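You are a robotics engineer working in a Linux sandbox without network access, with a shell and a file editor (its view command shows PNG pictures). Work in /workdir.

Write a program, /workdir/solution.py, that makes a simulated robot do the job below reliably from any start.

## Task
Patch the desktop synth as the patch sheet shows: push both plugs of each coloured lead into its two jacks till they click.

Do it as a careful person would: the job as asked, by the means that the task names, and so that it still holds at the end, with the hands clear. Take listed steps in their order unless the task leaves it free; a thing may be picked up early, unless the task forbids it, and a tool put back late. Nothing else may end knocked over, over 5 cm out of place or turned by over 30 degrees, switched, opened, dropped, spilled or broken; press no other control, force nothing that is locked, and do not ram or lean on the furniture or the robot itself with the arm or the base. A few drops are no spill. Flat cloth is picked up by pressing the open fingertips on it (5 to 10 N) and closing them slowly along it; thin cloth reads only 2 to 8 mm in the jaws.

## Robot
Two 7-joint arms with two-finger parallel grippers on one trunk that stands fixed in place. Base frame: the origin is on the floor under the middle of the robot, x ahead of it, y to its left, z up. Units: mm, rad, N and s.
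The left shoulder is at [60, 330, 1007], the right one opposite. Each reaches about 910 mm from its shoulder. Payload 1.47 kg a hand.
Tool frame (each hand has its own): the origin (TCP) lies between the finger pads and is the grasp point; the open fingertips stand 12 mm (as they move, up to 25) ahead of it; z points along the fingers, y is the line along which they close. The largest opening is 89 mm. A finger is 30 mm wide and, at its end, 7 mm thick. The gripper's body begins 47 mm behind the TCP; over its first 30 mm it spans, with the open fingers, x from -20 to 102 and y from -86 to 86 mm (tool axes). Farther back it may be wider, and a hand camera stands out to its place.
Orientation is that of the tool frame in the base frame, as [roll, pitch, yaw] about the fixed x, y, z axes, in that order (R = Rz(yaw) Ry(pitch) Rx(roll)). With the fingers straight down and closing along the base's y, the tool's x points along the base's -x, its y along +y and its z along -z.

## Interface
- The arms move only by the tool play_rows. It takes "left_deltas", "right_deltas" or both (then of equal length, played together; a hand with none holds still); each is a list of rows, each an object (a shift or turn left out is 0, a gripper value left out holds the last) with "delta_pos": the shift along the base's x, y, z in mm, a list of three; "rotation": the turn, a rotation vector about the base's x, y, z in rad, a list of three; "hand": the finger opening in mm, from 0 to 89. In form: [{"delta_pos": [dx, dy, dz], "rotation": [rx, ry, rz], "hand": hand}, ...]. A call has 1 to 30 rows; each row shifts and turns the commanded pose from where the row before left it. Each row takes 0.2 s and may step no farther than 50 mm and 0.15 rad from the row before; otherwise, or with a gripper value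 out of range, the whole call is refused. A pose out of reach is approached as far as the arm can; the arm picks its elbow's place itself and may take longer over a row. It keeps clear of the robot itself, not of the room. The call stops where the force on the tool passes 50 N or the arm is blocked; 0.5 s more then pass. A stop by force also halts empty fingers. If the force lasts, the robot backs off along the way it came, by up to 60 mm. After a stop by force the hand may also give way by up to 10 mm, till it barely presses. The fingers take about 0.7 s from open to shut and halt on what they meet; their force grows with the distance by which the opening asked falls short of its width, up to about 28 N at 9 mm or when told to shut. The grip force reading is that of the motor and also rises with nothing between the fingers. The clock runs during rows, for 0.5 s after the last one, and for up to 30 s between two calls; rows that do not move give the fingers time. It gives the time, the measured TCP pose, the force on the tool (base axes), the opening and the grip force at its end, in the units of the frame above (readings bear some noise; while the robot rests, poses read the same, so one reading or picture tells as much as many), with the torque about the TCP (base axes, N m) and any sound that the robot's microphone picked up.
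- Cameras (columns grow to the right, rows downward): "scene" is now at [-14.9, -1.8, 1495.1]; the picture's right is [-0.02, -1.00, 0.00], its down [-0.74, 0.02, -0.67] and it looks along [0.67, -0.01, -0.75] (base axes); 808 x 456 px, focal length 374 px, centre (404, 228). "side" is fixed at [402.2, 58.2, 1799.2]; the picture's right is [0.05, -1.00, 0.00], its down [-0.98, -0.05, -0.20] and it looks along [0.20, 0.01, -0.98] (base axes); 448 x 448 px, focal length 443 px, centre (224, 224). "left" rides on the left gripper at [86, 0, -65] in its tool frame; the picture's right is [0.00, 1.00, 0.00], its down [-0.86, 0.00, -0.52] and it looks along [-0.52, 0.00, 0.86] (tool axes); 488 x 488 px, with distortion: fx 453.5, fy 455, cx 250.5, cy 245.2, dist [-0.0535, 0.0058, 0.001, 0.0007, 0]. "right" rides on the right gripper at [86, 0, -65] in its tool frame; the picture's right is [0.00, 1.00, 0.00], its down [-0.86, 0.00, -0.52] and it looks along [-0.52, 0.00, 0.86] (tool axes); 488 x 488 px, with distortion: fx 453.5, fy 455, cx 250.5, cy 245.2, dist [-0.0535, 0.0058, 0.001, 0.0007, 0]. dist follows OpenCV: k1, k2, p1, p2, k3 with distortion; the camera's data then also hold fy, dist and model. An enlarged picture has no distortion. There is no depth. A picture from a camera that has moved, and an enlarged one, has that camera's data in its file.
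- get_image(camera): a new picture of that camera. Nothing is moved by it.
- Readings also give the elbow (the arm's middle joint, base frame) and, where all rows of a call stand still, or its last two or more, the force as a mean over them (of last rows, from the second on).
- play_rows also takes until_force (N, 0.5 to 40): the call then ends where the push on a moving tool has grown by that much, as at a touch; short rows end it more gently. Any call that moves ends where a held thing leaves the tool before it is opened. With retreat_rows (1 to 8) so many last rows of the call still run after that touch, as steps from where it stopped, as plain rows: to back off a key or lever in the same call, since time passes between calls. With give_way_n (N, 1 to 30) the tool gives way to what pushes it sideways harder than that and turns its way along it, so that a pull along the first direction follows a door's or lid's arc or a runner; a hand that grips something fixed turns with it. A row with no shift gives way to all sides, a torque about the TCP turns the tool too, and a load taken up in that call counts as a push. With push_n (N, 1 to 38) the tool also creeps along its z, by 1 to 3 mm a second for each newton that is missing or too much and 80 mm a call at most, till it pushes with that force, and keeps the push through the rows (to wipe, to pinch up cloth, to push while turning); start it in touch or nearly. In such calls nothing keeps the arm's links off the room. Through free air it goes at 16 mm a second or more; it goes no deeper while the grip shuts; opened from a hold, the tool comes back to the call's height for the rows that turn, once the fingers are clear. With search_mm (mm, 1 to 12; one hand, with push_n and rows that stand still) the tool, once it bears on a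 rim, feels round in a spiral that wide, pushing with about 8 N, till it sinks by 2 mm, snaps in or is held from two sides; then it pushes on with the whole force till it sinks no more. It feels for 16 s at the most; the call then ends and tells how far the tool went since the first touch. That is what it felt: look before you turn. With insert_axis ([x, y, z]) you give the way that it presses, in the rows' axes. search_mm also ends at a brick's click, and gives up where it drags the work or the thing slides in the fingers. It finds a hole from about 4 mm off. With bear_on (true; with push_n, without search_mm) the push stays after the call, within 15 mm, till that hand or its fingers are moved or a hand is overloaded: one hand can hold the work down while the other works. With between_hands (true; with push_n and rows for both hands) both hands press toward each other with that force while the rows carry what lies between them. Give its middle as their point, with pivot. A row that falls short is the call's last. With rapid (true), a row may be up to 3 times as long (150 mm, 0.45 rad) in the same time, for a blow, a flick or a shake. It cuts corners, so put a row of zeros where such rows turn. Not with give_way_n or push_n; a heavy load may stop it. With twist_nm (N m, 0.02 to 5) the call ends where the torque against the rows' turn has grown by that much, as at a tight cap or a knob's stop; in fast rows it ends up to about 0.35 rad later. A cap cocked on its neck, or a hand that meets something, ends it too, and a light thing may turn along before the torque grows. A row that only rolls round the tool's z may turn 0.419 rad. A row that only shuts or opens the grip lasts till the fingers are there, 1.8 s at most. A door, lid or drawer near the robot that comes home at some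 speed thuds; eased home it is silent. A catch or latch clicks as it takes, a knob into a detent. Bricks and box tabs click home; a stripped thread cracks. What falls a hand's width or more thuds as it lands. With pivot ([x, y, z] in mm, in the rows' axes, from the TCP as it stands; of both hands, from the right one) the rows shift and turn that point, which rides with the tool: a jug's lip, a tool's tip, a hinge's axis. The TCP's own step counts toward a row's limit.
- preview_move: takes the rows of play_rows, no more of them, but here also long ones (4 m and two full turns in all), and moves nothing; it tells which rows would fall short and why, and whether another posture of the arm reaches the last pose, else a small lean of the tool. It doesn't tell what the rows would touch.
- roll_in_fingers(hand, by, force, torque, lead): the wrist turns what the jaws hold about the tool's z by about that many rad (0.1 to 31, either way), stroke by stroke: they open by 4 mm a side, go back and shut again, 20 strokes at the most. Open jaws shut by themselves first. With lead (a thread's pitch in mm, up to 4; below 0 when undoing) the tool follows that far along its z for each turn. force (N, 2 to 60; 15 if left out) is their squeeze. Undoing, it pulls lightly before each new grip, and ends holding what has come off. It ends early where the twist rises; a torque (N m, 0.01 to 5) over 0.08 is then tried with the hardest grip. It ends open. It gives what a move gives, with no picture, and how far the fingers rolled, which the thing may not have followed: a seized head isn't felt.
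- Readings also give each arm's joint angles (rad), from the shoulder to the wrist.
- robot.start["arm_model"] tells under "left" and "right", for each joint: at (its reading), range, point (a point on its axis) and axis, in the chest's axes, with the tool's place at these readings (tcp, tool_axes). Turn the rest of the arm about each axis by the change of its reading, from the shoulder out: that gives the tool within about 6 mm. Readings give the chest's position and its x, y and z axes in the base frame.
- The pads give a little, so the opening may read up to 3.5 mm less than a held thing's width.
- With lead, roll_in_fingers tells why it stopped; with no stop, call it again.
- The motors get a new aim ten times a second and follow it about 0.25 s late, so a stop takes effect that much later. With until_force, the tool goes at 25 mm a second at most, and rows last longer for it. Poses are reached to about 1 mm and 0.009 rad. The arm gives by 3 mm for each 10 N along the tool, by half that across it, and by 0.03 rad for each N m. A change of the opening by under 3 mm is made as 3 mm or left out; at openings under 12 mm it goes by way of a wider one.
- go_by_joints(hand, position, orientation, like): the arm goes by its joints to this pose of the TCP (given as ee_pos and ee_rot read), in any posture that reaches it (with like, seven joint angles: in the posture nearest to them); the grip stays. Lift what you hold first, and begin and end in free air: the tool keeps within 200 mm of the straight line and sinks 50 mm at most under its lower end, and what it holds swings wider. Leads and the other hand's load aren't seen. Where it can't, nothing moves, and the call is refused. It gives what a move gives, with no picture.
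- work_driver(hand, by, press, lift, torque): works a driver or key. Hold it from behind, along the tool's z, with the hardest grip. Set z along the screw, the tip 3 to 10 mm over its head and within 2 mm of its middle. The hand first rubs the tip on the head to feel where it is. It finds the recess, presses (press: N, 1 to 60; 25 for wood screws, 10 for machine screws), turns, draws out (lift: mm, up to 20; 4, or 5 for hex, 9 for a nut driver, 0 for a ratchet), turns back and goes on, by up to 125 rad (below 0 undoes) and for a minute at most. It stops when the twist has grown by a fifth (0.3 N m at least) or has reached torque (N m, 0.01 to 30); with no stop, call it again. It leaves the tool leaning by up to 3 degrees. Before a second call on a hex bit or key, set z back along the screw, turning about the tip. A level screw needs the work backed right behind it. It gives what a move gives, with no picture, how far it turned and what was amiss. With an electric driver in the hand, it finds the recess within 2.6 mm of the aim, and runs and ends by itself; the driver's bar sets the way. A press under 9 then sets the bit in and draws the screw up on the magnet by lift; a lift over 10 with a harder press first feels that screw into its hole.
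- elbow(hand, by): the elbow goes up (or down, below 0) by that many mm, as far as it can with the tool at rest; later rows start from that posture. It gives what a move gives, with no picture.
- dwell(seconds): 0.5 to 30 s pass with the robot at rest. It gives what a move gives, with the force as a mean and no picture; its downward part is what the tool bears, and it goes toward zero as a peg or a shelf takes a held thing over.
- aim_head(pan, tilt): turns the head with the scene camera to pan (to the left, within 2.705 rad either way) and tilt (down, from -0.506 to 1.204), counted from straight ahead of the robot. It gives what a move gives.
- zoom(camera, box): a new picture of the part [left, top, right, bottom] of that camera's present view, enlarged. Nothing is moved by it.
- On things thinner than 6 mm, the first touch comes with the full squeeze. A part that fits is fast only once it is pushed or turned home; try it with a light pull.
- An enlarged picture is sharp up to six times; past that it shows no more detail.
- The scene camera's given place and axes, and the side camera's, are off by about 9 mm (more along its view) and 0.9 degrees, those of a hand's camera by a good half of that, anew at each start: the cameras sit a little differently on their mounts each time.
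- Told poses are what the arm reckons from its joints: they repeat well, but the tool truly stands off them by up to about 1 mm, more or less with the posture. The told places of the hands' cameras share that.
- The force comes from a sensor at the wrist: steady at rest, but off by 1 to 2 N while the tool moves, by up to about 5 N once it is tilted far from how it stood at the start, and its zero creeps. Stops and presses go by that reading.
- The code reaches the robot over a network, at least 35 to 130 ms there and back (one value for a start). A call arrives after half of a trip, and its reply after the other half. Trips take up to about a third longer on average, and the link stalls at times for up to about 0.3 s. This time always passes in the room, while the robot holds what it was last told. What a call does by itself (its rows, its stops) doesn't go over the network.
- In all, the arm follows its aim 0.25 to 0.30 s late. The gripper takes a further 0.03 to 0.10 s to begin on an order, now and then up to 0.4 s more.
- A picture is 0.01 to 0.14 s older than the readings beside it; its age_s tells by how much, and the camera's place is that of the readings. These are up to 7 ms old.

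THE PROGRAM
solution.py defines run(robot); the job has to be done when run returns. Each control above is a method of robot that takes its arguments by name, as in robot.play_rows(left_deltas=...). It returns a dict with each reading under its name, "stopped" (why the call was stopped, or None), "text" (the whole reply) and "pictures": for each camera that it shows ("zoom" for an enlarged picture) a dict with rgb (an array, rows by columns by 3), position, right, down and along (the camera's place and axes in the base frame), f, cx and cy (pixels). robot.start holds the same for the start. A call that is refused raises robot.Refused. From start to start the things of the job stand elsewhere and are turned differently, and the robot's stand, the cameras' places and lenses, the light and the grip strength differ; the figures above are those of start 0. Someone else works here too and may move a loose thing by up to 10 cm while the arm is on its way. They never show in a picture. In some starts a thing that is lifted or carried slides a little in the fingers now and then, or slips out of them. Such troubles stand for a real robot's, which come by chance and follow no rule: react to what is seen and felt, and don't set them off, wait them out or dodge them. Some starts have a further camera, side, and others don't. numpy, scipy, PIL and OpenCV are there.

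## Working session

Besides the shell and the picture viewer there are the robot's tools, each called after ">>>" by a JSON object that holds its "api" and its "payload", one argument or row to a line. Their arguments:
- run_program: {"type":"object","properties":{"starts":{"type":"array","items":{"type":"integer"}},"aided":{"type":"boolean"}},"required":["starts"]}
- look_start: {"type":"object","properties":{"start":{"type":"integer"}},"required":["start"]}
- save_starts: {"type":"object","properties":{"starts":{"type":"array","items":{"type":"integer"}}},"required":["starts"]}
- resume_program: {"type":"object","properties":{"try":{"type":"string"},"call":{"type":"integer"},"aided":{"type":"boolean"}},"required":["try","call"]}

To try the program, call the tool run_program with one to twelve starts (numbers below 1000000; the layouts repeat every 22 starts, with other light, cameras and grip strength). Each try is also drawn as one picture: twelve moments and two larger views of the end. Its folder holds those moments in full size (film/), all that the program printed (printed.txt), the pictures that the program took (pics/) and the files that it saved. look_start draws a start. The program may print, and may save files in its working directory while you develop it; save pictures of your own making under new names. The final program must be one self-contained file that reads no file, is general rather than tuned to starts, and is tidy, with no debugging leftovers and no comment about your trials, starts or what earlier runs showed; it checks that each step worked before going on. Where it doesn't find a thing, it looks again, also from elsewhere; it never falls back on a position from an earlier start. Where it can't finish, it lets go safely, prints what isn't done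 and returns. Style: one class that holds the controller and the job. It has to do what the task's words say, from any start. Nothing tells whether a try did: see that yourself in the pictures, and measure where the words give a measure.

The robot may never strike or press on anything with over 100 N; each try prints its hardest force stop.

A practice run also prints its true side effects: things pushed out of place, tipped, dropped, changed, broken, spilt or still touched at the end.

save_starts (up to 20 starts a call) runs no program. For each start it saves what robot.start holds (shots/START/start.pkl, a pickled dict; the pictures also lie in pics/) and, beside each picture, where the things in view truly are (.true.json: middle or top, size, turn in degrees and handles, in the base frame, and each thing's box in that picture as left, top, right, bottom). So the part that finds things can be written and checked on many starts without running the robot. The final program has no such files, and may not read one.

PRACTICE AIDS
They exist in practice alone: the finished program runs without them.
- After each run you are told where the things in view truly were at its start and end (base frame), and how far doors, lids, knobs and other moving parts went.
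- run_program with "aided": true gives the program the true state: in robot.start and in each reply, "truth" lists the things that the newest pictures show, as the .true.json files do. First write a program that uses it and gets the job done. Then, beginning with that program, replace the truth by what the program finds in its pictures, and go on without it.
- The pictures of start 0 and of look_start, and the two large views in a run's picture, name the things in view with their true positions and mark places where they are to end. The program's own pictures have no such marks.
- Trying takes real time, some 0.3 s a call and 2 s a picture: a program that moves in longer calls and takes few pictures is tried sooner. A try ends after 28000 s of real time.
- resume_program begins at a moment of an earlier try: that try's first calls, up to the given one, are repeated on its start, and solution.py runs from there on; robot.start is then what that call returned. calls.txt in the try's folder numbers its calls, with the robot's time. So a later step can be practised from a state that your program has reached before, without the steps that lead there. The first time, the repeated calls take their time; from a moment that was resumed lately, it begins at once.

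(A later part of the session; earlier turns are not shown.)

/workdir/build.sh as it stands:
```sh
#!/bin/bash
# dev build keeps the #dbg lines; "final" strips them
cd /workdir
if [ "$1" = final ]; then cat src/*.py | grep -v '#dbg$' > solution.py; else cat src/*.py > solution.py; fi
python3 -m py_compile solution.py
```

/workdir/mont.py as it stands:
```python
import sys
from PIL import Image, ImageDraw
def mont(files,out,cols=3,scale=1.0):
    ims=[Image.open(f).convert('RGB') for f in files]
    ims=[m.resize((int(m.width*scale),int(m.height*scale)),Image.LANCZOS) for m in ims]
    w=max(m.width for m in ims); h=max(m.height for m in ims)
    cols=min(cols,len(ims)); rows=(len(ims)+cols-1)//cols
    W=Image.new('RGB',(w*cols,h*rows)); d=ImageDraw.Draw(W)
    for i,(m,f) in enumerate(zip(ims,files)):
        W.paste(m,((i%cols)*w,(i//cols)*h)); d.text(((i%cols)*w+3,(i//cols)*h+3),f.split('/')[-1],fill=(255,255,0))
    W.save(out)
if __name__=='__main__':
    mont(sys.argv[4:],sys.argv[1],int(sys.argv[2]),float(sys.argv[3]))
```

>>> {"api": "run_program", "payload": {
  "starts": [100,101,102,103,104,105,106,107,108,109,110,111]
}}

```text
start 100: the program ran to its end; ended at 3480 s after 2166 calls; force stops 0; side effects: none; picture: runs/032_start100/film.png
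truly, at the start (base frame, mm): red patch lead middle [758.0, -318.0, 733.0]; red patch plug middle [668.0, -305.0, 737.0], turned -37.0 degrees; red patch plug middle [673.0, -349.0, 737.0], turned 77.0 degrees; orange patch lead middle [680.0, 295.0, 733.0]; orange patch plug middle [591.0, 280.0, 737.0], turned -38.0 degrees; orange patch plug middle [608.0, 240.0, 737.0], turned 49.0 degrees; yellow patch lead middle [540.0, -335.0, 733.0]; yellow patch plug middle [567.0, -248.0, 737.0], turned -154.0 degrees; yellow patch plug middle [523.0, -246.0, 737.0], turned -68.0 degrees; green patch lead middle [526.0, 165.0, 733.0]; green patch plug middle [524.0, 75.0, 737.0], turned 29.0 degrees; green patch plug middle [567.0, 85.0, 737.0], turned 177.0 degrees; blue patch lead middle [738.0, 170.0, 733.0]; blue patch plug middle [650.0, 192.0, 737.0], turned -75.0 degrees; blue patch plug middle [650.0, 148.0, 737.0], turned 75.0 degrees; purple patch lead middle [536.0, -120.0, 733.0]
truly, at the end (base frame, mm): red patch lead middle [695.0, 18.0, 866.0]; red patch plug middle [690.0, 71.0, 793.0], turned 173.0 degrees; red patch plug middle [648.0, -17.0, 793.0], turned -180.0 degrees; orange patch lead middle [671.0, 47.0, 880.0]; orange patch plug middle [694.0, 29.0, 793.0], turned 38.0 degrees; orange patch plug middle [640.0, 66.0, 793.0], turned 166.0 degrees; yellow patch lead middle [705.0, 17.0, 839.0]; yellow patch plug middle [644.0, 24.0, 793.0], turned -154.0 degrees; yellow patch plug middle [697.0, -13.0, 793.0], turned -134.0 degrees; green patch lead middle [713.0, -138.0, 852.0]; green patch plug middle [705.0, -96.0, 793.0], turned 173.0 degrees; green patch plug middle [659.0, -143.0, 793.0], turned 163.0 degrees; blue patch lead middle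 [662.0, -124.0, 850.0]; blue patch plug middle [652.0, -59.0, 793.0], turned -160.0 degrees; blue patch plug middle [713.0, -180.0, 793.0], turned -61.0 degrees; purple patch lead middle [723.0, -196.0, 832.0]
Setback with the blue lead: the plug did not click.
Setback with the blue lead: the plug is not seen in its jack.
Setback with the blue lead: the fingers did not close on the plug alone.
Setback with the blue lead: the fingers did not close on the plug alone.
Setback with the blue lead: the fingers did not close on the plug alone.
Setback with the blue lead: the fingers did not close on the cord.
Setback with the blue lead: the fingers did not close on the plug alone.
Setback with the blue lead: the fingers did not close on the plug alone.
Setback with the blue lead: the fingers did not close on the plug alone.
Setback with the blue lead: the fingers did not close on the plug alone.
Setback with the blue lead: the plug is no longer where it was.
Setback with the blue lead: the plug did not click.
Setback with the blue lead: the plug is not seen in its jack.
All leads are patched.

start 101: the program ran to its end; ended at 1800 s after 1141 calls; force stops 1, the hardest at 50 N; side effects: none; picture: runs/032_start101/film.png
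truly, at the start (base frame, mm): red patch lead middle [787.0, -242.0, 733.0]; red patch plug middle [702.0, -209.0, 737.0], turned -50.0 degrees; red patch plug middle [697.0, -253.0, 737.0], turned 63.0 degrees; orange patch lead middle [785.0, 368.0, 733.0]; orange patch plug middle [694.0, 374.0, 737.0], turned -51.0 degrees; orange patch plug middle [702.0, 331.0, 737.0], turned 36.0 degrees; yellow patch lead middle [569.0, -295.0, 733.0]; yellow patch plug middle [578.0, -205.0, 737.0], turned -144.0 degrees; yellow patch plug middle [535.0, -211.0, 737.0], turned -57.0 degrees; green patch lead middle [523.0, 292.0, 733.0]; green patch plug middle [522.0, 202.0, 737.0], turned 29.0 degrees; green patch plug middle [565.0, 212.0, 737.0], turned 178.0 degrees; blue patch lead middle [738.0, 270.0, 733.0]; blue patch plug middle [650.0, 292.0, 737.0], turned -75.0 degrees; blue patch plug middle [650.0, 248.0, 737.0], turned 75.0 degrees; purple patch lead middle [509.0, 25.0, 733.0]
truly, at the end (base frame, mm): red patch lead middle [696.0, 125.0, 869.0]; red patch plug middle [698.0, 176.0, 793.0], turned 144.0 degrees; red patch plug middle [649.0, 91.0, 793.0], turned -177.0 degrees; orange patch lead middle [686.0, 164.0, 877.0]; orange patch plug middle [699.0, 134.0, 793.0], turned 23.0 degrees; orange patch plug middle [648.0, 175.0, 793.0], turned 165.0 degrees; yellow patch lead middle [700.0, 140.0, 847.0]; yellow patch plug middle [649.0, 133.0, 793.0], turned -160.0 degrees; yellow patch plug middle [699.0, 92.0, 793.0], turned -157.0 degrees; green patch lead middle [704.0, -25.0, 857.0]; green patch plug middle [701.0, 8.0, 793.0], turned 129.0 degrees; green patch plug middle [651.0, -35.0, 793.0], turned 161.0 degrees; blue patch lead middle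 [690.0, -11.0, 869.0]; blue patch plug middle [650.0, 49.0, 793.0], turned -170.0 degrees; blue patch plug middle [702.0, -76.0, 793.0], turned 162.0 degrees; purple patch lead middle [704.0, -97.0, 836.0]
All leads are patched.

start 102: the program ran to its end; ended at 1723 s after 1102 calls; force stops 0; side effects: none; picture: runs/032_start102/film.png
truly, at the start (base frame, mm): red patch lead middle [738.0, -230.0, 733.0]; red patch plug middle [650.0, -208.0, 737.0], turned -51.0 degrees; red patch plug middle [650.0, -252.0, 737.0], turned 73.0 degrees; orange patch lead middle [799.0, 336.0, 733.0]; orange patch plug middle [733.0, 395.0, 737.0], turned 31.0 degrees; orange patch plug middle [704.0, 351.0, 737.0], turned 53.0 degrees; yellow patch lead middle [511.0, -205.0, 733.0]; yellow patch plug middle [569.0, -134.0, 737.0], turned -177.0 degrees; yellow patch plug middle [529.0, -116.0, 737.0], turned -90.0 degrees; green patch lead middle [537.0, 267.0, 733.0]; green patch plug middle [520.0, 178.0, 737.0], turned 19.0 degrees; green patch plug middle [564.0, 181.0, 737.0], turned 168.0 degrees; blue patch lead middle [815.0, 296.0, 739.0]; blue patch plug middle [734.0, 264.0, 737.0], turned -68.0 degrees; blue patch plug middle [758.0, 236.0, 738.0], turned -57.0 degrees; purple patch lead middle [574.0, -44.0, 733.0]
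truly, at the end (base frame, mm): red patch lead middle [706.0, 107.0, 871.0]; red patch plug middle [711.0, 157.0, 793.0], turned 155.0 degrees; red patch plug middle [660.0, 74.0, 793.0], turned -168.0 degrees; orange patch lead middle [703.0, 150.0, 873.0]; orange patch plug middle [710.0, 115.0, 793.0], turned 23.0 degrees; orange patch plug middle [661.0, 158.0, 793.0], turned 171.0 degrees; yellow patch lead middle [711.0, 121.0, 843.0]; yellow patch plug middle [660.0, 116.0, 793.0], turned -161.0 degrees; yellow patch plug middle [709.0, 73.0, 793.0], turned -160.0 degrees; green patch lead middle [711.0, -54.0, 849.0]; green patch plug middle [708.0, -11.0, 793.0], turned 165.0 degrees; green patch plug middle [657.0, -52.0, 793.0], turned 159.0 degrees; blue patch lead middle [688.0, -30.0, 869.0]; blue patch plug middle [659.0, 32.0, 793.0], turned 1.0 degrees; blue patch plug middle [706.0, -95.0, 793.0], turned -180.0 degrees; purple patch lead middle [714.0, -113.0, 839.0]
All leads are patched.

start 103: the program ran to its end; ended at 1758 s after 1137 calls; force stops 0; side effects: none; picture: runs/032_start103/film.png
truly, at the start (base frame, mm): red patch lead middle [721.0, -429.0, 733.0]; red patch plug middle [632.0, -412.0, 737.0], turned -65.0 degrees; red patch plug middle [634.0, -455.0, 737.0], turned 68.0 degrees; orange patch lead middle [714.0, 173.0, 733.0]; orange patch plug middle [626.0, 196.0, 737.0], turned -62.0 degrees; orange patch plug middle [625.0, 152.0, 737.0], turned 25.0 degrees; yellow patch lead middle [578.0, -406.0, 733.0]; yellow patch plug middle [565.0, -316.0, 737.0], turned -114.0 degrees; yellow patch plug middle [525.0, -332.0, 737.0], turned -68.0 degrees; green patch lead middle [544.0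, 52.0, 733.0]; green patch plug middle [519.0, -35.0, 737.0], turned 14.0 degrees; green patch plug middle [563.0, -36.0, 737.0], turned 162.0 degrees; blue patch lead middle [809.0, 82.0, 733.0]; blue patch plug middle [723.0, 113.0, 737.0], turned -79.0 degrees; blue patch plug middle [719.0, 69.0, 737.0], turned 67.0 degrees; purple patch lead middle [571.0, -310.0, 733.0]
truly, at the end (base frame, mm): red patch lead middle [718.0, -93.0, 869.0]; red patch plug middle [719.0, -42.0, 793.0], turned 176.0 degrees; red patch plug middle [672.0, -127.0, 793.0], turned 169.0 degrees; orange patch lead middle [698.0, -64.0, 880.0]; orange patch plug middle [720.0, -84.0, 793.0], turned 46.0 degrees; orange patch plug middle [669.0, -43.0, 793.0], turned 162.0 degrees; yellow patch lead middle [730.0, -94.0, 842.0]; yellow patch plug middle [670.0, -85.0, 793.0], turned 170.0 degrees; yellow patch plug middle [722.0, -126.0, 793.0], turned -164.0 degrees; green patch lead middle [729.0, -250.0, 826.0]; green patch plug middle [724.0, -210.0, 793.0], turned 157.0 degrees; green patch plug middle [676.0, -253.0, 793.0], turned -178.0 degrees; blue patch lead middle [708.0, -228.0, 857.0]; blue patch plug middle [673.0, -169.0, 793.0], turned -31.0 degrees; blue patch plug middle [727.0, -293.0, 793.0], turned -55.0 degrees; purple patch lead middle [730.0, -312.0, 835.0]
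Setback with the pink lead: the plug did not click.
All leads are patched.

start 104: the program ran to its end; ended at 2027 s after 1296 calls; force stops 0; side effects: none; picture: runs/032_start104/film.png
truly, at the start (base frame, mm): red patch lead middle [747.0, -284.0, 733.0]; red patch plug middle [659.0, -262.0, 737.0], turned -43.0 degrees; red patch plug middle [659.0, -305.0, 737.0], turned 70.0 degrees; orange patch lead middle [743.0, 348.0, 733.0]; orange patch plug middle [654.0, 328.0, 737.0], turned -17.0 degrees; orange patch plug middle [674.0, 289.0, 737.0], turned 55.0 degrees; yellow patch lead middle [536.0, -315.0, 733.0]; yellow patch plug middle [580.0, -235.0, 737.0], turned -166.0 degrees; yellow patch plug middle [537.0, -224.0, 737.0], turned -79.0 degrees; green patch lead middle [539.0, 251.0, 733.0]; green patch plug middle [528.0, 161.0, 737.0], turned 23.0 degrees; green patch plug middle [571.0, 166.0, 737.0], turned 171.0 degrees; blue patch lead middle [749.0, 220.0, 733.0]; blue patch plug middle [660.0, 235.0, 737.0], turned -69.0 degrees; blue patch plug middle [663.0, 191.0, 737.0], turned 77.0 degrees; purple patch lead middle [526.0, -16.0, 733.0]
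truly, at the end (base frame, mm): red patch lead middle [699.0, 63.0, 865.0]; red patch plug middle [652.0, 30.0, 793.0], turned 166.0 degrees; red patch plug middle [702.0, 114.0, 793.0], turned -75.0 degrees; orange patch lead middle [695.0, 105.0, 871.0]; orange patch plug middle [702.0, 72.0, 793.0], turned -11.0 degrees; orange patch plug middle [652.0, 114.0, 793.0], turned -176.0 degrees; yellow patch lead middle [706.0, 75.0, 836.0]; yellow patch plug middle [702.0, 30.0, 793.0], turned 68.0 degrees; yellow patch plug middle [652.0, 72.0, 793.0], turned 164.0 degrees; green patch lead middle [706.0, -95.0, 842.0]; green patch plug middle [652.0, -96.0, 793.0], turned -167.0 degrees; green patch plug middle [702.0, -54.0, 793.0], turned -77.0 degrees; blue patch lead middle [679.0, -76.0, 870.0]; blue patch plug middle [702.0, -138.0, 793.0], turned 18.0 degrees; blue patch plug middle [652.0, -12.0, 793.0], turned -173.0 degrees; purple patch lead middle [704.0, -150.0, 828.0]
Setback with the pink lead: the other plug is not found.
All leads are patched.

start 105: the program ran to its end; ended at 2128 s after 1325 calls; force stops 0; side effects: none; picture: runs/032_start105/film.png
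truly, at the start (base frame, mm): red patch lead middle [735.0, -327.0, 733.0]; red patch plug middle [647.0, -305.0, 737.0], turned -43.0 degrees; red patch plug middle [647.0, -349.0, 737.0], turned 71.0 degrees; orange patch lead middle [707.0, 267.0, 733.0]; orange patch plug middle [620.0, 293.0, 737.0], turned -64.0 degrees; orange patch plug middle [618.0, 249.0, 737.0], turned 24.0 degrees; yellow patch lead middle [534.0, -318.0, 733.0]; yellow patch plug middle [554.0, -229.0, 737.0], turned -151.0 degrees; yellow patch plug middle [510.0, -230.0, 737.0], turned -64.0 degrees; green patch lead middle [550.0, 213.0, 733.0]; green patch plug middle [515.0, 130.0, 737.0], turned 7.0 degrees; green patch plug middle [558.0, 123.0, 737.0], turned 156.0 degrees; blue patch lead middle [758.0, 130.0, 733.0]; blue patch plug middle [686.0, 185.0, 737.0], turned -95.0 degrees; blue patch plug middle [668.0, 144.0, 737.0], turned 33.0 degrees; purple patch lead middle [542.0, -104.0, 733.0]
truly, at the end (base frame, mm): red patch lead middle [662.0, 31.0, 828.0]; red patch plug middle [661.0, 65.0, 793.0], turned 173.0 degrees; red patch plug middle [620.0, -23.0, 793.0], turned 174.0 degrees; orange patch lead middle [653.0, 55.0, 874.0]; orange patch plug middle [665.0, 23.0, 793.0], turned 17.0 degrees; orange patch plug middle [611.0, 60.0, 793.0], turned 171.0 degrees; yellow patch lead middle [675.0, 12.0, 840.0]; yellow patch plug middle [616.0, 18.0, 793.0], turned -160.0 degrees; yellow patch plug middle [670.0, -18.0, 793.0], turned -132.0 degrees; green patch lead middle [689.0, -144.0, 838.0]; green patch plug middle [679.0, -102.0, 793.0], turned 168.0 degrees; green patch plug middle [634.0, -149.0, 793.0], turned 164.0 degrees; blue patch lead middle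 [660.0, -134.0, 824.0]; blue patch plug middle [625.0, -65.0, 793.0], turned 172.0 degrees; blue patch plug middle [688.0, -185.0, 793.0], turned 38.0 degrees; purple patch lead middle [697.0, -191.0, 824.0]
Setback with the blue lead: the fingers did not close on the cord.
Setback with the blue lead: the fingers did not close on the plug alone.
All leads are patched.

start 106: the program ran to its end; ended at 2178 s after 1300 calls; force stops 0; side effects: none; picture: runs/032_start106/film.png
truly, at the start (base frame, mm): red patch lead middle [836.0, -207.0, 733.0]; red patch plug middle [748.0, -225.0, 737.0], turned 95.0 degrees; red patch plug middle [767.0, -265.0, 737.0], turned 50.0 degrees; orange patch lead middle [827.0, 391.0, 733.0]; orange patch plug middle [742.0, 361.0, 737.0], turned -17.0 degrees; orange patch plug middle [766.0, 324.0, 737.0], turned 76.0 degrees; yellow patch lead middle [576.0, -201.0, 733.0]; yellow patch plug middle [593.0, -112.0, 737.0], turned -139.0 degrees; yellow patch plug middle [549.0, -115.0, 737.0], turned -28.0 degrees; green patch lead middle [539.0, 251.0, 733.0]; green patch plug middle [523.0, 162.0, 737.0], turned 20.0 degrees; green patch plug middle [567.0, 165.0, 737.0], turned 168.0 degrees; blue patch lead middle [708.0, 292.0, 733.0]; blue patch plug middle [618.0, 300.0, 737.0], turned -59.0 degrees; blue patch plug middle [625.0, 256.0, 737.0], turned 77.0 degrees; purple patch lead middle [566.0, -77.0, 733.0]
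truly, at the end (base frame, mm): red patch lead middle [710.0, 126.0, 873.0]; red patch plug middle [673.0, 86.0, 793.0], turned -177.0 degrees; red patch plug middle [719.0, 173.0, 793.0], turned -61.0 degrees; orange patch lead middle [686.0, 167.0, 875.0]; orange patch plug middle [721.0, 131.0, 793.0], turned 9.0 degrees; orange patch plug middle [669.0, 171.0, 793.0], turned 67.0 degrees; yellow patch lead middle [721.0, 137.0, 850.0]; yellow patch plug middle [671.0, 129.0, 793.0], turned -162.0 degrees; yellow patch plug middle [723.0, 89.0, 793.0], turned -159.0 degrees; green patch lead middle [723.0, -39.0, 820.0]; green patch plug middle [726.0, 5.0, 793.0], turned 130.0 degrees; green patch plug middle [678.0, -39.0, 793.0], turned 167.0 degrees; blue patch lead middle [718.0, -12.0, 868.0]; blue patch plug middle [674.0, 44.0, 793.0], turned 170.0 degrees; blue patch plug middle [730.0, -79.0, 793.0], turned -176.0 degrees; purple patch lead middle [728.0, -101.0, 846.0]
Setback with the orange lead: the plug has shifted in the fingers.
Setback with the orange lead: the hand is caught in a cord.
Setback: the hand is caught in a cord.
All leads are patched.

start 107: the program ran to its end; ended at 1807 s after 1160 calls; force stops 0; side effects: none; picture: runs/032_start107/film.png
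truly, at the start (base frame, mm): red patch lead middle [744.0, -359.0, 733.0]; red patch plug middle [668.0, -309.0, 737.0], turned -63.0 degrees; red patch plug middle [653.0, -350.0, 737.0], turned 51.0 degrees; orange patch lead middle [846.0, 225.0, 733.0]; orange patch plug middle [764.0, 263.0, 737.0], turned -59.0 degrees; orange patch plug middle [756.0, 219.0, 737.0], turned 43.0 degrees; yellow patch lead middle [567.0, -393.0, 733.0]; yellow patch plug middle [588.0, -304.0, 737.0], turned -150.0 degrees; yellow patch plug middle [544.0, -305.0, 737.0], turned -64.0 degrees; green patch lead middle [588.0, 167.0, 733.0]; green patch plug middle [537.0, 92.0, 737.0], turned 2.0 degrees; green patch plug middle [578.0, 77.0, 737.0], turned 116.0 degrees; blue patch lead middle [712.0, 212.0, 733.0]; blue patch plug middle [623.0, 235.0, 737.0], turned -71.0 degrees; blue patch plug middle [633.0, 192.0, 737.0], turned 85.0 degrees; purple patch lead middle [598.0, -127.0, 733.0]
truly, at the end (base frame, mm): red patch lead middle [729.0, 35.0, 872.0]; red patch plug middle [736.0, 75.0, 793.0], turned 176.0 degrees; red patch plug middle [687.0, -10.0, 793.0], turned -165.0 degrees; orange patch lead middle [722.0, 60.0, 877.0]; orange patch plug middle [736.0, 33.0, 793.0], turned 33.0 degrees; orange patch plug middle [686.0, 74.0, 793.0], turned 173.0 degrees; yellow patch lead middle [712.0, -9.0, 866.0]; yellow patch plug middle [737.0, -9.0, 793.0], turned 28.0 degrees; yellow patch plug middle [686.0, 32.0, 793.0], turned 167.0 degrees; green patch lead middle [747.0, -131.0, 847.0]; green patch plug middle [738.0, -93.0, 793.0], turned 162.0 degrees; green patch plug middle [689.0, -136.0, 793.0], turned 161.0 degrees; blue patch lead middle [728.0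, -116.0, 868.0]; blue patch plug middle [688.0, -52.0, 793.0], turned 157.0 degrees; blue patch plug middle [740.0, -177.0, 793.0], turned -170.0 degrees; purple patch lead middle [742.0, -187.0, 826.0]
Setback with the yellow lead: the plug slipped out of the fingers.
All leads are patched.

start 108: the program ran to its end; ended at 1618 s after 1010 calls; force stops 0; side effects: none; picture: runs/032_start108/film.png
truly, at the start (base frame, mm): red patch lead middle [732.0, -365.0, 733.0]; red patch plug middle [642.0, -357.0, 737.0], turned -34.0 degrees; red patch plug middle [649.0, -400.0, 737.0], turned 80.0 degrees; orange patch lead middle [789.0, 221.0, 733.0]; orange patch plug middle [701.0, 243.0, 737.0], turned -61.0 degrees; orange patch plug middle [701.0, 199.0, 737.0], turned 25.0 degrees; yellow patch lead middle [524.0, -377.0, 733.0]; yellow patch plug middle [548.0, -290.0, 737.0], turned -153.0 degrees; yellow patch plug middle [504.0, -289.0, 737.0], turned -66.0 degrees; green patch lead middle [556.0, 158.0, 733.0]; green patch plug middle [532.0, 71.0, 737.0], turned 15.0 degrees; green patch plug middle [576.0, 70.0, 737.0], turned 163.0 degrees; blue patch lead middle [795.0, 125.0, 733.0]; blue patch plug middle [706.0, 145.0, 737.0], turned -72.0 degrees; blue patch plug middle [707.0, 101.0, 737.0], turned 74.0 degrees; purple patch lead middle [525.0, -142.0, 733.0]
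truly, at the end (base frame, mm): red patch lead middle [692.0, -13.0, 848.0]; red patch plug middle [692.0, 24.0, 793.0], turned 177.0 degrees; red patch plug middle [641.0, -60.0, 793.0], turned 162.0 degrees; orange patch lead middle [678.0, 10.0, 876.0]; orange patch plug middle [691.0, -18.0, 793.0], turned -33.0 degrees; orange patch plug middle [642.0, 24.0, 793.0], turned -169.0 degrees; yellow patch lead middle [701.0, -30.0, 839.0]; yellow patch plug middle [641.0, -18.0, 793.0], turned -163.0 degrees; yellow patch plug middle [691.0, -60.0, 793.0], turned -137.0 degrees; green patch lead middle [696.0, -186.0, 852.0]; green patch plug middle [691.0, -144.0, 793.0], turned 162.0 degrees; green patch plug middle [640.0, -186.0, 793.0], turned 166.0 degrees; blue patch lead middle [691.0, -155.0, 857.0]; blue patch plug middle [641.0, -102.0, 793.0], turned -166.0 degrees; blue patch plug middle [690.0, -228.0, 793.0], turned -125.0 degrees; purple patch lead middle [695.0, -244.0, 832.0]
All leads are patched.

start 109: the program ran to its end; ended at 1590 s after 1058 calls; force stops 0; side effects: none; picture: runs/032_start109/film.png
truly, at the start (base frame, mm): red patch lead middle [814.0, -301.0, 734.0]; red patch plug middle [724.0, -310.0, 737.0], turned -42.0 degrees; red patch plug middle [739.0, -351.0, 737.0], turned 118.0 degrees; orange patch lead middle [694.0, 283.0, 733.0]; orange patch plug middle [603.0, 278.0, 737.0], turned -45.0 degrees; orange patch plug middle [616.0, 236.0, 737.0], turned 42.0 degrees; yellow patch lead middle [605.0, -294.0, 733.0]; yellow patch plug middle [578.0, -207.0, 737.0], turned -104.0 degrees; yellow patch plug middle [540.0, -230.0, 737.0], turned -73.0 degrees; green patch lead middle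 [604.0, 168.0, 733.0]; green patch plug middle [541.0, 104.0, 737.0], turned -15.0 degrees; green patch plug middle [578.0, 81.0, 737.0], turned 134.0 degrees; blue patch lead middle [832.0, 156.0, 733.0]; blue patch plug middle [753.0, 201.0, 737.0], turned -89.0 degrees; blue patch plug middle [741.0, 158.0, 737.0], turned 57.0 degrees; purple patch lead middle [578.0, -142.0, 733.0]
truly, at the end (base frame, mm): red patch lead middle [715.0, 22.0, 869.0]; red patch plug middle [719.0, 73.0, 793.0], turned 156.0 degrees; red patch plug middle [667.0, -10.0, 793.0], turned -161.0 degrees; orange patch lead middle [706.0, 85.0, 843.0]; orange patch plug middle [718.0, 31.0, 793.0], turned 69.0 degrees; orange patch plug middle [669.0, 74.0, 793.0], turned 164.0 degrees; yellow patch lead middle [710.0, 33.0, 829.0]; yellow patch plug middle [668.0, 32.0, 793.0], turned -168.0 degrees; yellow patch plug middle [717.0, -11.0, 793.0], turned -132.0 degrees; green patch lead middle [716.0, -140.0, 837.0]; green patch plug middle [714.0, -95.0, 793.0], turned 174.0 degrees; green patch plug middle [663.0, -136.0, 793.0], turned 159.0 degrees; blue patch lead middle [707.0, -110.0, 866.0]; blue patch plug middle [666.0, -52.0, 793.0], turned 162.0 degrees; blue patch plug middle [712.0, -179.0, 793.0], turned -146.0 degrees; purple patch lead middle [717.0, -194.0, 832.0]
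All leads are patched.

start 110: the program ran to its end; ended at 1878 s after 1142 calls; force stops 0; side effects: none; picture: runs/032_start110/film.png
truly, at the start (base frame, mm): red patch lead middle [769.0, -237.0, 733.0]; red patch plug middle [682.0, -211.0, 737.0], turned -45.0 degrees; red patch plug middle [680.0, -255.0, 737.0], turned 68.0 degrees; orange patch lead middle [820.0, 361.0, 733.0]; orange patch plug middle [733.0, 390.0, 737.0], turned -66.0 degrees; orange patch plug middle [730.0, 346.0, 737.0], turned 21.0 degrees; yellow patch lead middle [567.0, -243.0, 733.0]; yellow patch plug middle [583.0, -153.0, 737.0], turned -12.0 degrees; yellow patch plug middle [539.0, -157.0, 737.0], turned -41.0 degrees; green patch lead middle [586.0, 274.0, 733.0]; green patch plug middle [537.0, 197.0, 737.0], turned -2.0 degrees; green patch plug middle [579.0, 184.0, 737.0], turned 146.0 degrees; blue patch lead middle [810.0, 272.0, 733.0]; blue patch plug middle [721.0, 286.0, 737.0], turned -68.0 degrees; blue patch plug middle [725.0, 242.0, 737.0], turned 78.0 degrees; purple patch lead middle [541.0, -117.0, 733.0]
truly, at the end (base frame, mm): red patch lead middle [725.0, 113.0, 872.0]; red patch plug middle [735.0, 162.0, 793.0], turned 153.0 degrees; red patch plug middle [679.0, 82.0, 793.0], turned -175.0 degrees; orange patch lead middle [721.0, 150.0, 878.0]; orange patch plug middle [732.0, 120.0, 793.0], turned 24.0 degrees; orange patch plug middle [685.0, 166.0, 793.0], turned 165.0 degrees; yellow patch lead middle [733.0, 129.0, 845.0]; yellow patch plug middle [682.0, 124.0, 793.0], turned -172.0 degrees; yellow patch plug middle [729.0, 79.0, 793.0], turned -167.0 degrees; green patch lead middle [712.0,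 -50.0, 827.0]; green patch plug middle [723.0, -5.0, 793.0], turned 121.0 degrees; green patch plug middle [670.0, -43.0, 793.0], turned 158.0 degrees; blue patch lead middle [718.0, -20.0, 864.0]; blue patch plug middle [676.0, 40.0, 793.0], turned -164.0 degrees; blue patch plug middle [717.0, -89.0, 794.0], turned 160.0 degrees; purple patch lead middle [723.0, -103.0, 833.0]
Setback with the blue lead: the pin did not find the hole.
All leads are patched.

start 111: the program ran to its end; ended at 1651 s after 1078 calls; force stops 0; side effects: none; picture: runs/032_start111/film.png
truly, at the start (base frame, mm): red patch lead middle [765.0, -235.0, 733.0]; red patch plug middle [676.0, -216.0, 737.0], turned -41.0 degrees; red patch plug middle [678.0, -260.0, 737.0], turned 73.0 degrees; orange patch lead middle [663.0, 352.0, 733.0]; orange patch plug middle [575.0, 374.0, 737.0], turned -62.0 degrees; orange patch plug middle [575.0, 331.0, 737.0], turned 26.0 degrees; yellow patch lead middle [553.0, -292.0, 733.0]; yellow patch plug middle [572.0, -203.0, 737.0], turned -149.0 degrees; yellow patch plug middle [528.0, -205.0, 737.0], turned -63.0 degrees; green patch lead middle [574.0, 255.0, 733.0]; green patch plug middle [526.0, 179.0, 737.0], turned -3.0 degrees; green patch plug middle [567.0, 165.0, 737.0], turned 146.0 degrees; blue patch lead middle [751.0, 322.0, 733.0]; blue patch plug middle [665.0, 293.0, 737.0], turned -41.0 degrees; blue patch plug middle [688.0, 256.0, 737.0], turned 105.0 degrees; purple patch lead middle [577.0, -10.0, 733.0]
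truly, at the end (base frame, mm): red patch lead middle [716.0, 107.0, 872.0]; red patch plug middle [721.0, 157.0, 793.0], turned 159.0 degrees; red patch plug middle [671.0, 73.0, 793.0], turned -165.0 degrees; orange patch lead middle [722.0, 162.0, 839.0]; orange patch plug middle [721.0, 115.0, 793.0], turned 51.0 degrees; orange patch plug middle [671.0, 157.0, 793.0], turned 169.0 degrees; yellow patch lead middle [727.0, 118.0, 840.0]; yellow patch plug middle [671.0, 115.0, 793.0], turned -157.0 degrees; yellow patch plug middle [721.0, 73.0, 793.0], turned -154.0 degrees; green patch lead middle [723.0, -54.0, 836.0]; green patch plug middle [721.0, -11.0, 793.0], turned 168.0 degrees; green patch plug middle [671.0, -53.0, 793.0], turned 170.0 degrees; blue patch lead middle [714.0, -26.0, 866.0]; blue patch plug middle [671.0, 31.0, 793.0], turned -179.0 degrees; blue patch plug middle [721.0, -95.0, 793.0], turned -163.0 degrees; purple patch lead middle [727.0, -113.0, 836.0]
All leads are patched.
```

```bash
cd /workdir; cat z.sh; ls runs | grep 032; for d in runs/032_*; do echo "$d $(grep -c . $d/calls.txt) $(grep ' inspect ' $d/log.txt | tail -14 | grep 'pink\|purple' | sed 's/.*inspect//; s/  */ /g; s/False//' | tr '\n' ';')"; done; grep -n "passed its limit" runs/032_start101/log.txt | cut -c1-260
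```

```text
#!/bin/bash
# montage of the last zoom of each given try
f=""; for d in "$@"; do f="$f $(ls $d/pics/*_zoom.png | sort -V | tail -1)"; done
python3 /workdir/mont.py /workdir/v/a.png ${COLS:-2} ${SC:-0.9} $f
032_start100
032_start101
032_start102
032_start103
032_start104
032_start105
032_start106
032_start107
032_start108
032_start109
032_start110
032_start111
runs/032_start100 2166  purple 7 1.0 [ 0.07 0.16 -1.13] ; purple 13 0.69 [-0.16 0.02 -1.04] ; pink 6 1.0 [-0.13 -0.06 -0.94] ; pink 15 0.6 [-0.14 -0.01 -1.51] ;
runs/032_start101 1141  purple 7 1.0 [-0.1 0.36 -0.97] ; purple 13 0.54 [-0.05 0.03 -1.05] ; pink 6 0.98 [-0.2 0.06 -0.78] ; pink 15 0.56 [-0.28 -0.16 -1.02] ;
runs/032_start102 1102  purple 7 1.0 [ 0.04 0.24 -1. ] ; purple 13 0.66 [ 0.23 -0.01 -0.91] ; pink 6 0.97 [ 0.05 -0.09 -0.68] ; pink 15 0.63 [ 0.21 -0.06 -1.24] ;
runs/032_start103 1137  purple 7 1.0 [ 0.04 0.22 -0.47] ; purple 13 0.85 [ 0.03 -0.09 -1.1 ] ; pink 6 1.0 [-0.08 -0. -0.6 ] ; pink 15 0.57 [ 0.03 -0.09 -1.03] ;
runs/032_start104 1296  purple 7 0.99 [ 0.1 0.41 -0.96] ; purple 13 0.58 [ 0.08 0.23 -1.51] ; pink 6 0.92 [ 0.06 0.13 -1.03] ; pink 15 0.52 [ 0.23 0.35 -1.52] ;
runs/032_start105 1325  purple 7 1.0 [ 0.37 -0.26 -0.69] ; purple 13 0.61 [-0.01 -0.19 -1.19] ; pink 6 0.99 [ 0.3 -0.41 -0.75] ; pink 15 0.59 [ 0.54 -0.28 -1.27] ;
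runs/032_start106 1300  purple 7 1.0 [ 0. 0.28 -0.53] ; purple 13 0.85 [ 0.11 -0.24 -0.49] ; pink 6 1.0 [-0.18 0.05 -0.31] ; pink 15 0.68 [-0.21 -0.37 -0.61] ;
runs/032_start107 1159  purple 7 0.99 [ 0.04 0.52 -0.93] ; purple 13 0.67 [-0.1 0.37 -1.84] ; pink 6 0.98 [-0.01 0.32 -1.07] ; pink 15 0.56 [ 0.2 -0.03 -1.33] ;
runs/032_start108 1010  purple 7 1.0 [ 0.11 -0.1 0.42] ; purple 13 0.72 [ 0.3 -0.21 -0.27] ; pink 6 0.99 [ 0.24 0.04 -0.26] ; pink 15 0.55 [ 0.24 -0.34 -0.46] ;
runs/032_start109 1058  purple 7 0.99 [-0.03 0.52 -0.61] ; purple 13 0.76 [-0.33 -0.16 -0.85] ; pink 6 1.0 [-0.15 -0.14 -0.17] ; pink 15 0.66 [-0.53 -0.76 -0.07] ;
runs/032_start110 1142  purple 7 1.0 [ 0.14 -0.09 -0.83] ; purple 13 0.71 [ 0.13 -0.12 -1.4 ] ; pink 6 0.89 [ 0.01 -0.11 -1.1 ] ; pink 15 0.56 [ 0.05 -0.3 -1.35] ;
runs/032_start111 1078  purple 7 1.0 [-0.02 -0.06 -0.6 ] ; purple 13 0.53 [-0.1 -0.15 -1.22] ; pink 6 0.99 [-0.15 -0.3 -0.69] ; pink 15 0.58 [-0.01 -0.36 -1.09] ;
1359: 1729.6 #1098   NOTE r 1 {} off [ 7.98  0.24 29.75] F [-3.4, 1.3, 4.6] q [ 0.23  0.56  0.08  1.81 -2.54  0.23  2.59] stopped in row 1 (right hand): the force on the tool passed its limit at 50 N (the reading []
```

```bash
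cd /workdir; ls -l --time-style=full-iso runs/032_start1*/film.png | awk '{print $7,$9}'; COLS=3 SC=0.75 ./z.sh runs/032_start1*; sed -n 1345,1366p runs/032_start101/log.txt | sed 's/array//g; s/  */ /g' | cut -c1-200
```

```text
00:00:00.000000000 runs/032_start100/film.png
00:00:00.000000000 runs/032_start101/film.png
00:00:00.000000000 runs/032_start102/film.png
00:00:00.000000000 runs/032_start103/film.png
00:00:00.000000000 runs/032_start104/film.png
00:00:00.000000000 runs/032_start105/film.png
00:00:00.000000000 runs/032_start106/film.png
00:00:00.000000000 runs/032_start107/film.png
00:00:00.000000000 runs/032_start108/film.png
00:00:00.000000000 runs/032_start109/film.png
00:00:00.000000000 runs/032_start110/film.png
00:00:00.000000000 runs/032_start111/film.png
 1723.4 #1091 . r 1 {} off [ 1.89 -0.66 12.96] F [-5.3, -0.3, 17.7] q [ 0.25 0.56 0.06 1.8 -2.54 0.23 2.6 ] []
 1723.4 #1091 press 3.47 [-3.7 -0.9 16.8] 7.6 14
 1724.2 #1092 . r 1 {} off [ 2.91 -0.48 14.66] F [-2.8, 0.7, 18.6] q [ 0.24 0.56 0.07 1.81 -2.55 0.23 2.61] []
 1724.2 #1092 press 2.19 [-1.2 0.1 17.7] 7.6 14
 1725.1 #1093 . r 1 {} off [ 3.47 -0.21 17.66] F [-4.8, -0.1, 23.6] q [ 0.26 0.56 0.05 1.8 -2.52 0.22 2.58] []
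 1725.1 #1093 press 2.09 [-3.2 -0.7 22.7] 7.6 14
 1726.0 #1094 . r 1 {} off [ 4.34 -0.2 20.66] F [-4.5, 0.7, 26.1] q [ 0.24 0.56 0.06 1.8 -2.54 0.22 2.6 ] []
 1726.0 #1094 press 2.13 [-2.9 0.1 25.2] 7.9 14
 1726.8 #1095 . r 1 {} off [ 5.11 -0.22 23.56] F [-5.4, 0.3, 29.7] q [ 0.24 0.56 0.07 1.8 -2.55 0.23 2.61] []
 1726.8 #1095 press 2.09 [-3.8 -0.3 28.8] 7.9 14
 1727.7 #1096 . r 1 {} off [ 6.16 0.07 26.26] F [-4.4, -0.1, 31.6] q [ 0.25 0.56 0.06 1.8 -2.53 0.23 2.59] []
 1727.7 #1096 press 1.77 [-2.8 -0.7 30.7] 7.9 14
 1728.5 #1097 . r 1 {} off [ 7. 0.28 29.15] F [-4.5, -0.6, 35.1] q [ 0.25 0.56 0.06 1.8 -2.53 0.23 2.59] []
 1728.5 #1097 press 1.63 [-2.9 -1.2 34.2] 7.9 14
 1729.6 #1098 NOTE r 1 {} off [ 7.98 0.24 29.75] F [-3.4, 1.3, 4.6] q [ 0.23 0.56 0.08 1.81 -2.54 0.23 2.59] stopped in row 1 (right hand): the force on the tool passed its limit at 50 N (the reading 
 1729.6 #1098 press -0.79 [-1.8 0.7 3.7] 7.9 14
 1730.4 #1099 . r 1 {} off [-0. -0. -0.] F [-3.5, 1.2, 4.7] q [ 0.23 0.56 0.08 1.8 -2.54 0.23 2.59] []
 1738.1 #1101 . r 28 {'until_force': 4} off [-0.33 -0.06 -0.12] F [-1.6, 0.4, 0.7] q [ 0.25 0.11 0.06 2.2 -2.38 0.17 2.46] []
 1738.1 #1101 ==== inspection 0
 1739.1 #1102 . r 2 {'until_force': 4} off [-0.54 0.43 0.39] F [-1.5, 0.3, 0.6] q [ 0.25 0.1 0.05 2.2 -2.34 0.16 2.42] []
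 1746.8 #1104 . r 28 {'until_force': 4} off [-0.6 0.3 -0.1] F [-1.4, 0.1, 1.0] q [ 0.32 -0.17 -0.04 2.29 -1.06 0.11 1.11] []
 1749.2 #1105 . r 0 joints off [ 0.17 -0.52 0.12] F [-1.0, 0.1, 0.9] q [-0.65 -0.36 -0.02 2.04 -0.01 1.47 0.01] []
```

View /workdir/v/a.png

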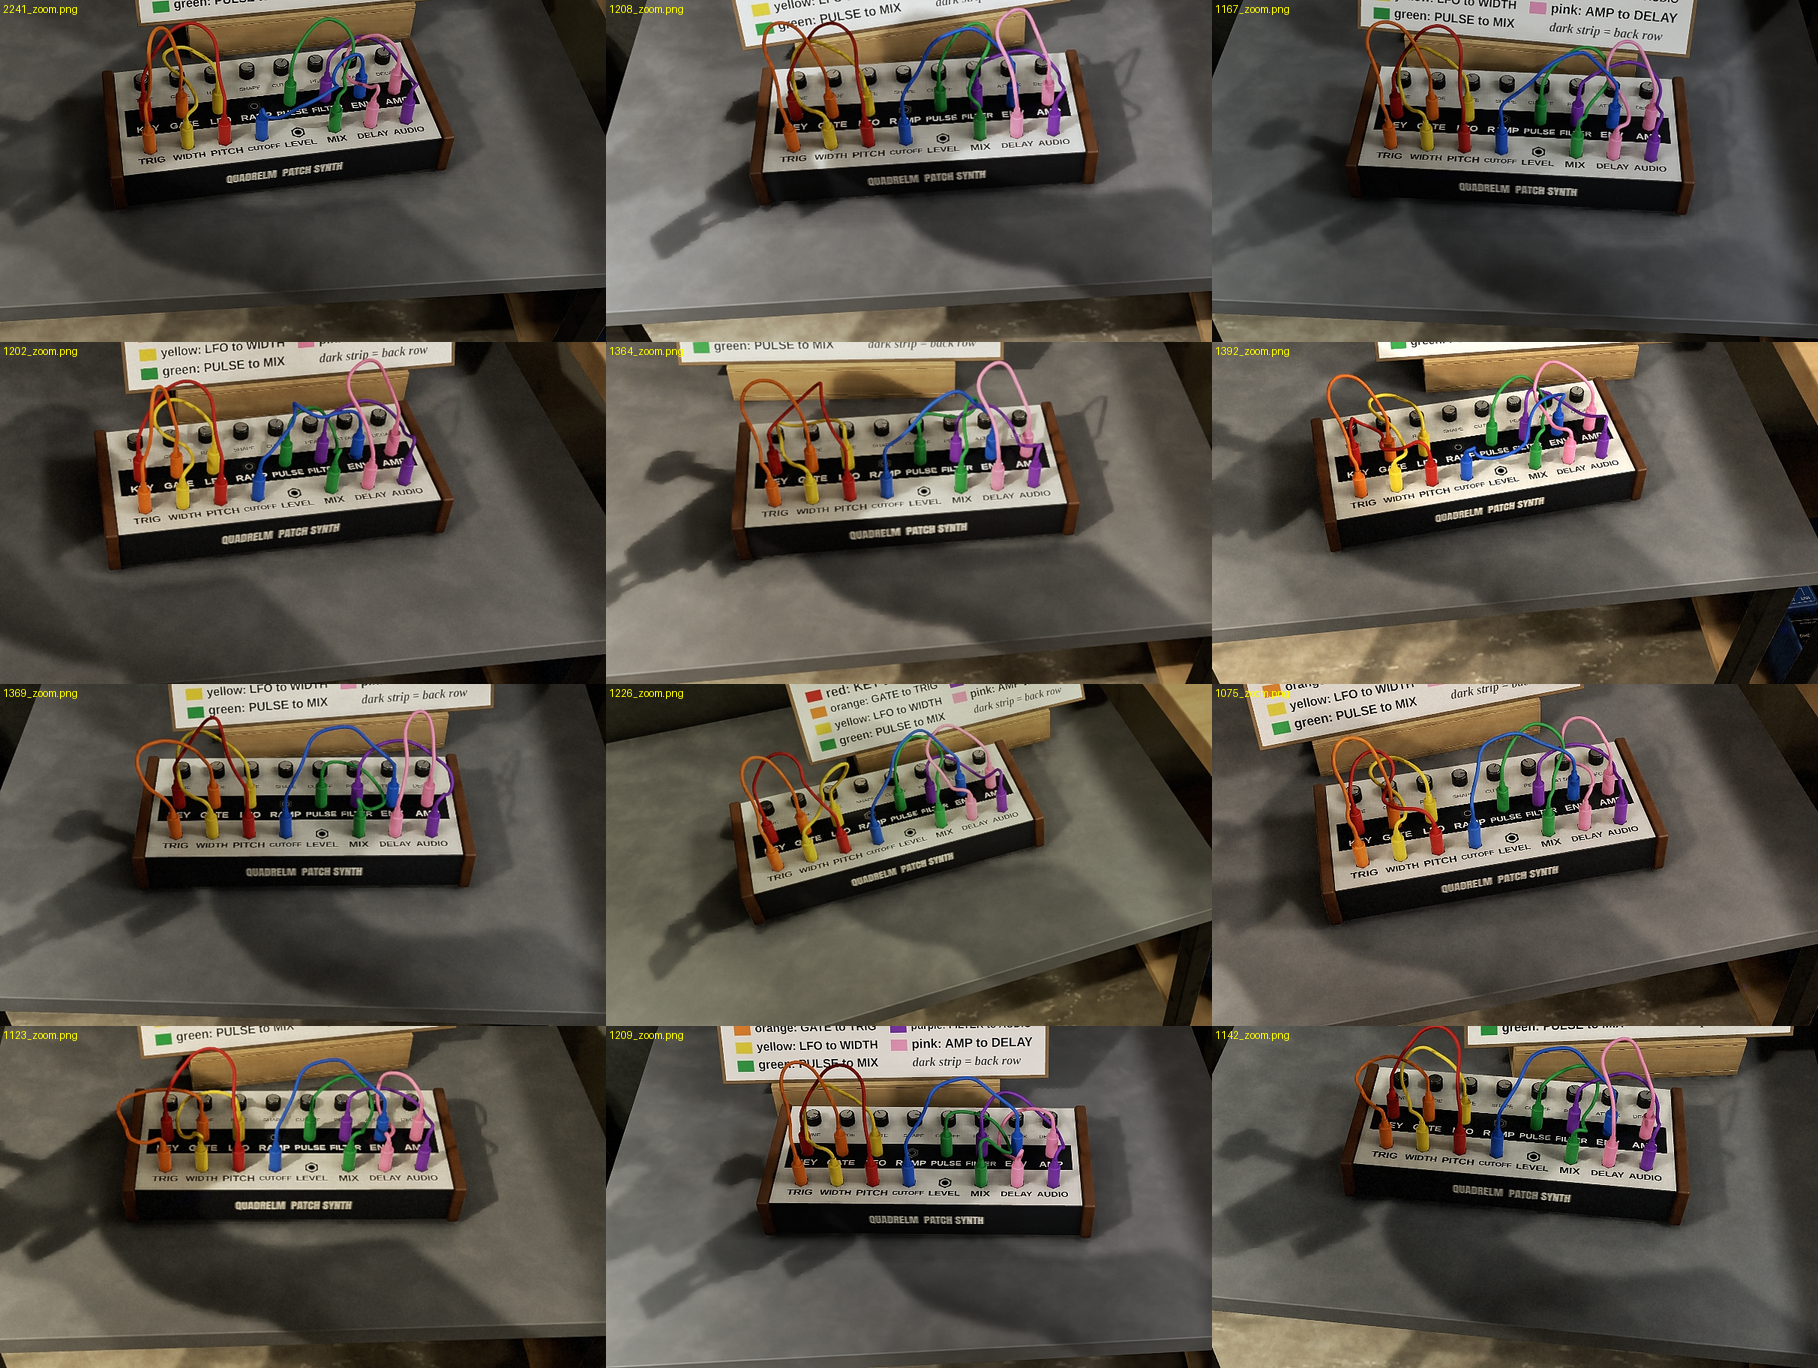

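```bash
cd /workdir; for d in runs/032_*; do echo -n "$(grep -c 'heard: snap' $d/log.txt)/$(grep ' press ' $d/log.txt | tail -1 | awk '{print $NF}') "; done; echo; ./build.sh final; wc -l solution.py; grep -n "dbg\|self\.log\|self\.trace\|self\.mark\|open(\|pickle\|CALLS" solution.py; awk 'length>125{print FILENAME": "FNR": "length}' solution.py; grep -n " $" solution.py | head; tail -25 solution.py; cat > lint.py <<'E'
import ast,re,builtins
src=open('solution.py').read(); t=ast.parse(src)
cls=[n for n in t.body if isinstance(n,ast.ClassDef) and n.name=='Patcher'][0]
meths={n.name for n in cls.body if isinstance(n,ast.FunctionDef)}
attrs={n.attr for n in ast.walk(t) if isinstance(n,ast.Attribute) and isinstance(n.value,ast.Name) and n.value.id=='self' and isinstance(n.ctx,ast.Store)}
used={n.attr for n in ast.walk(t) if isinstance(n,ast.Attribute) and isinstance(n.value,ast.Name) and n.value.id=='self' and isinstance(n.ctx,ast.Load)}
print('undefined attrs',used-meths-attrs); print('unused methods',meths-used); print('unused attrs',attrs-used)
top=set()
for n in t.body:
    if isinstance(n,(ast.FunctionDef,ast.ClassDef)): top.add(n.name)
    elif isinstance(n,ast.Assign): top|={x.id for x in ast.walk(n) if isinstance(x,ast.Name) and isinstance(x.ctx,ast.Store)}
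    elif isinstance(n,(ast.Import,ast.ImportFrom)): top|={a.asname or a.name for a in n.names}
loads={n.id for n in ast.walk(t) if isinstance(n,ast.Name) and isinstance(n.ctx,ast.Load)}
print('unused top',top-loads)
for f in [n for n in cls.body if isinstance(n,ast.FunctionDef)]+[n for n in t.body if isinstance(n,ast.FunctionDef)]:
    st={n.id for n in ast.walk(f) if isinstance(n,ast.Name) and isinstance(n.ctx,ast.Store)}|{a.arg for a in ast.walk(f) if isinstance(a,ast.arg)}|{n.name for n in ast.walk(f) if isinstance(n,(ast.FunctionDef,ast.ExceptHandler)) and n is not f and n.name}
    ld={n.id for n in ast.walk(f) if isinstance(n,ast.Name) and isinstance(n.ctx,ast.Load)}
    if st-ld-{'_','self'}: print(f.name,'unused',st-ld-{'_','self'})
    if ld-st-top-set(dir(builtins)): print(f.name,'UNDEFINED',ld-st-top-set(dir(builtins)))
E
python3 lint.py; grep -n "#" solution.py | grep -v "# ----"; grep -c . runs/029_start83/calls.txt runs/026_start39/calls.txt
```

```text
16/16 14/14 14/14 14/14 14/14 15/15 14/14 14/14 14/14 14/14 14/14 14/14 
1887 solution.py
solution.py: 276: 126
solution.py: 337: 126
solution.py: 992: 129
solution.py: 998: 128
solution.py: 1020: 128
solution.py: 1027: 131
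solution.py: 1195: 132
solution.py: 1201: 129
solution.py: 1292: 126
solution.py: 1373: 126
solution.py: 1402: 128
solution.py: 1598: 129
solution.py: 1602: 130
solution.py: 1662: 126
                inspected = True
            except self.mishaps as setback:
                print(f"Setback: {setback}.")
            fruitless += self.clicks == clicks
            if fruitless == 3 or (inspected and not self.missing()):
                break
        return inspected

    def run(self):
        inspected = self.work()
        try:
            self.use(None)
        except self.mishaps as setback:
            print(f"The arm is not parked: {setback}.")
        missing = [f"{colour} ({'front' if jack < 8 else 'back'} row)" for colour, jack in self.missing()]
        if not self.patch:
            print("Nothing is patched.")
        elif missing:
            print("Not plugged in: " + ", ".join(missing) + ".")
        else:
            print("All leads are patched." if inspected else "All plugs have clicked, but they could not be inspected.")


def run(robot):
    Patcher(robot).run()
undefined attrs set()
unused methods {'run', '__init__'}
unused attrs set()
unused top {'run'}
14:# Hue range (degrees) and range of saturation of each lead.
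21:# The synth in its own axes (mm): right, away and up from the middle of its front row.
25:# A plug (mm). Its place is its shoulder, where the pin leaves the barrel; its axis points along the pin.
29:# The hand in its own axes (mm).
31:SPREAD = np.array([(x, y * side, z) for y, z in ((52, 12), (72, -20), (86, -47), (86, -77))  # the open fingers
36:# How far off a hand camera usually sits (shift, turn) and the readings of joints 2 to 6 are.
39:# A stop on the arm's way: the tool's pose and the joint angles for it.
42:# A way to take a plug: the tool's pose, the side it comes from, the plug in the tool's axes and the opening.
44:POOR = 6.0  # grasps that cost this much are a last resort
126:        self.hand = None          # the arm at work; the other one is parked
127:        self.held = None          # the plug in its fingers, in the tool's axes
128:        self.synth = None         # [x, y, z, yaw] of the synth's front row
129:        self.synth_by_hand = {}   # the same as each arm measures it
132:        self.loose = {}           # for each colour its loose plugs as last seen
133:        self.missed = []          # where the fingers lately failed to take a plug
134:        self.laid = []            # where plugs have been put down for the jack at hand
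135:        self.seated = set()       # the jacks with a plug in them
136:        self.proud = set()        # those of them whose plug is not all the way home
137:        self.stuck = set()        # those whose plug did not click under a full push
138:        self.awkward = set()      # the colours whose leads may be tangled, and so are carried warily
139:        self.snagged = False      # whether a cord may hang on the working hand
140:        self.target = None        # the jack that is being worked on
330:        # Probes: weight, length seen from the side, length seen end on, fixed length, sideways offset.
runs/029_start83/calls.txt:2224
runs/026_start39/calls.txt:1958
```

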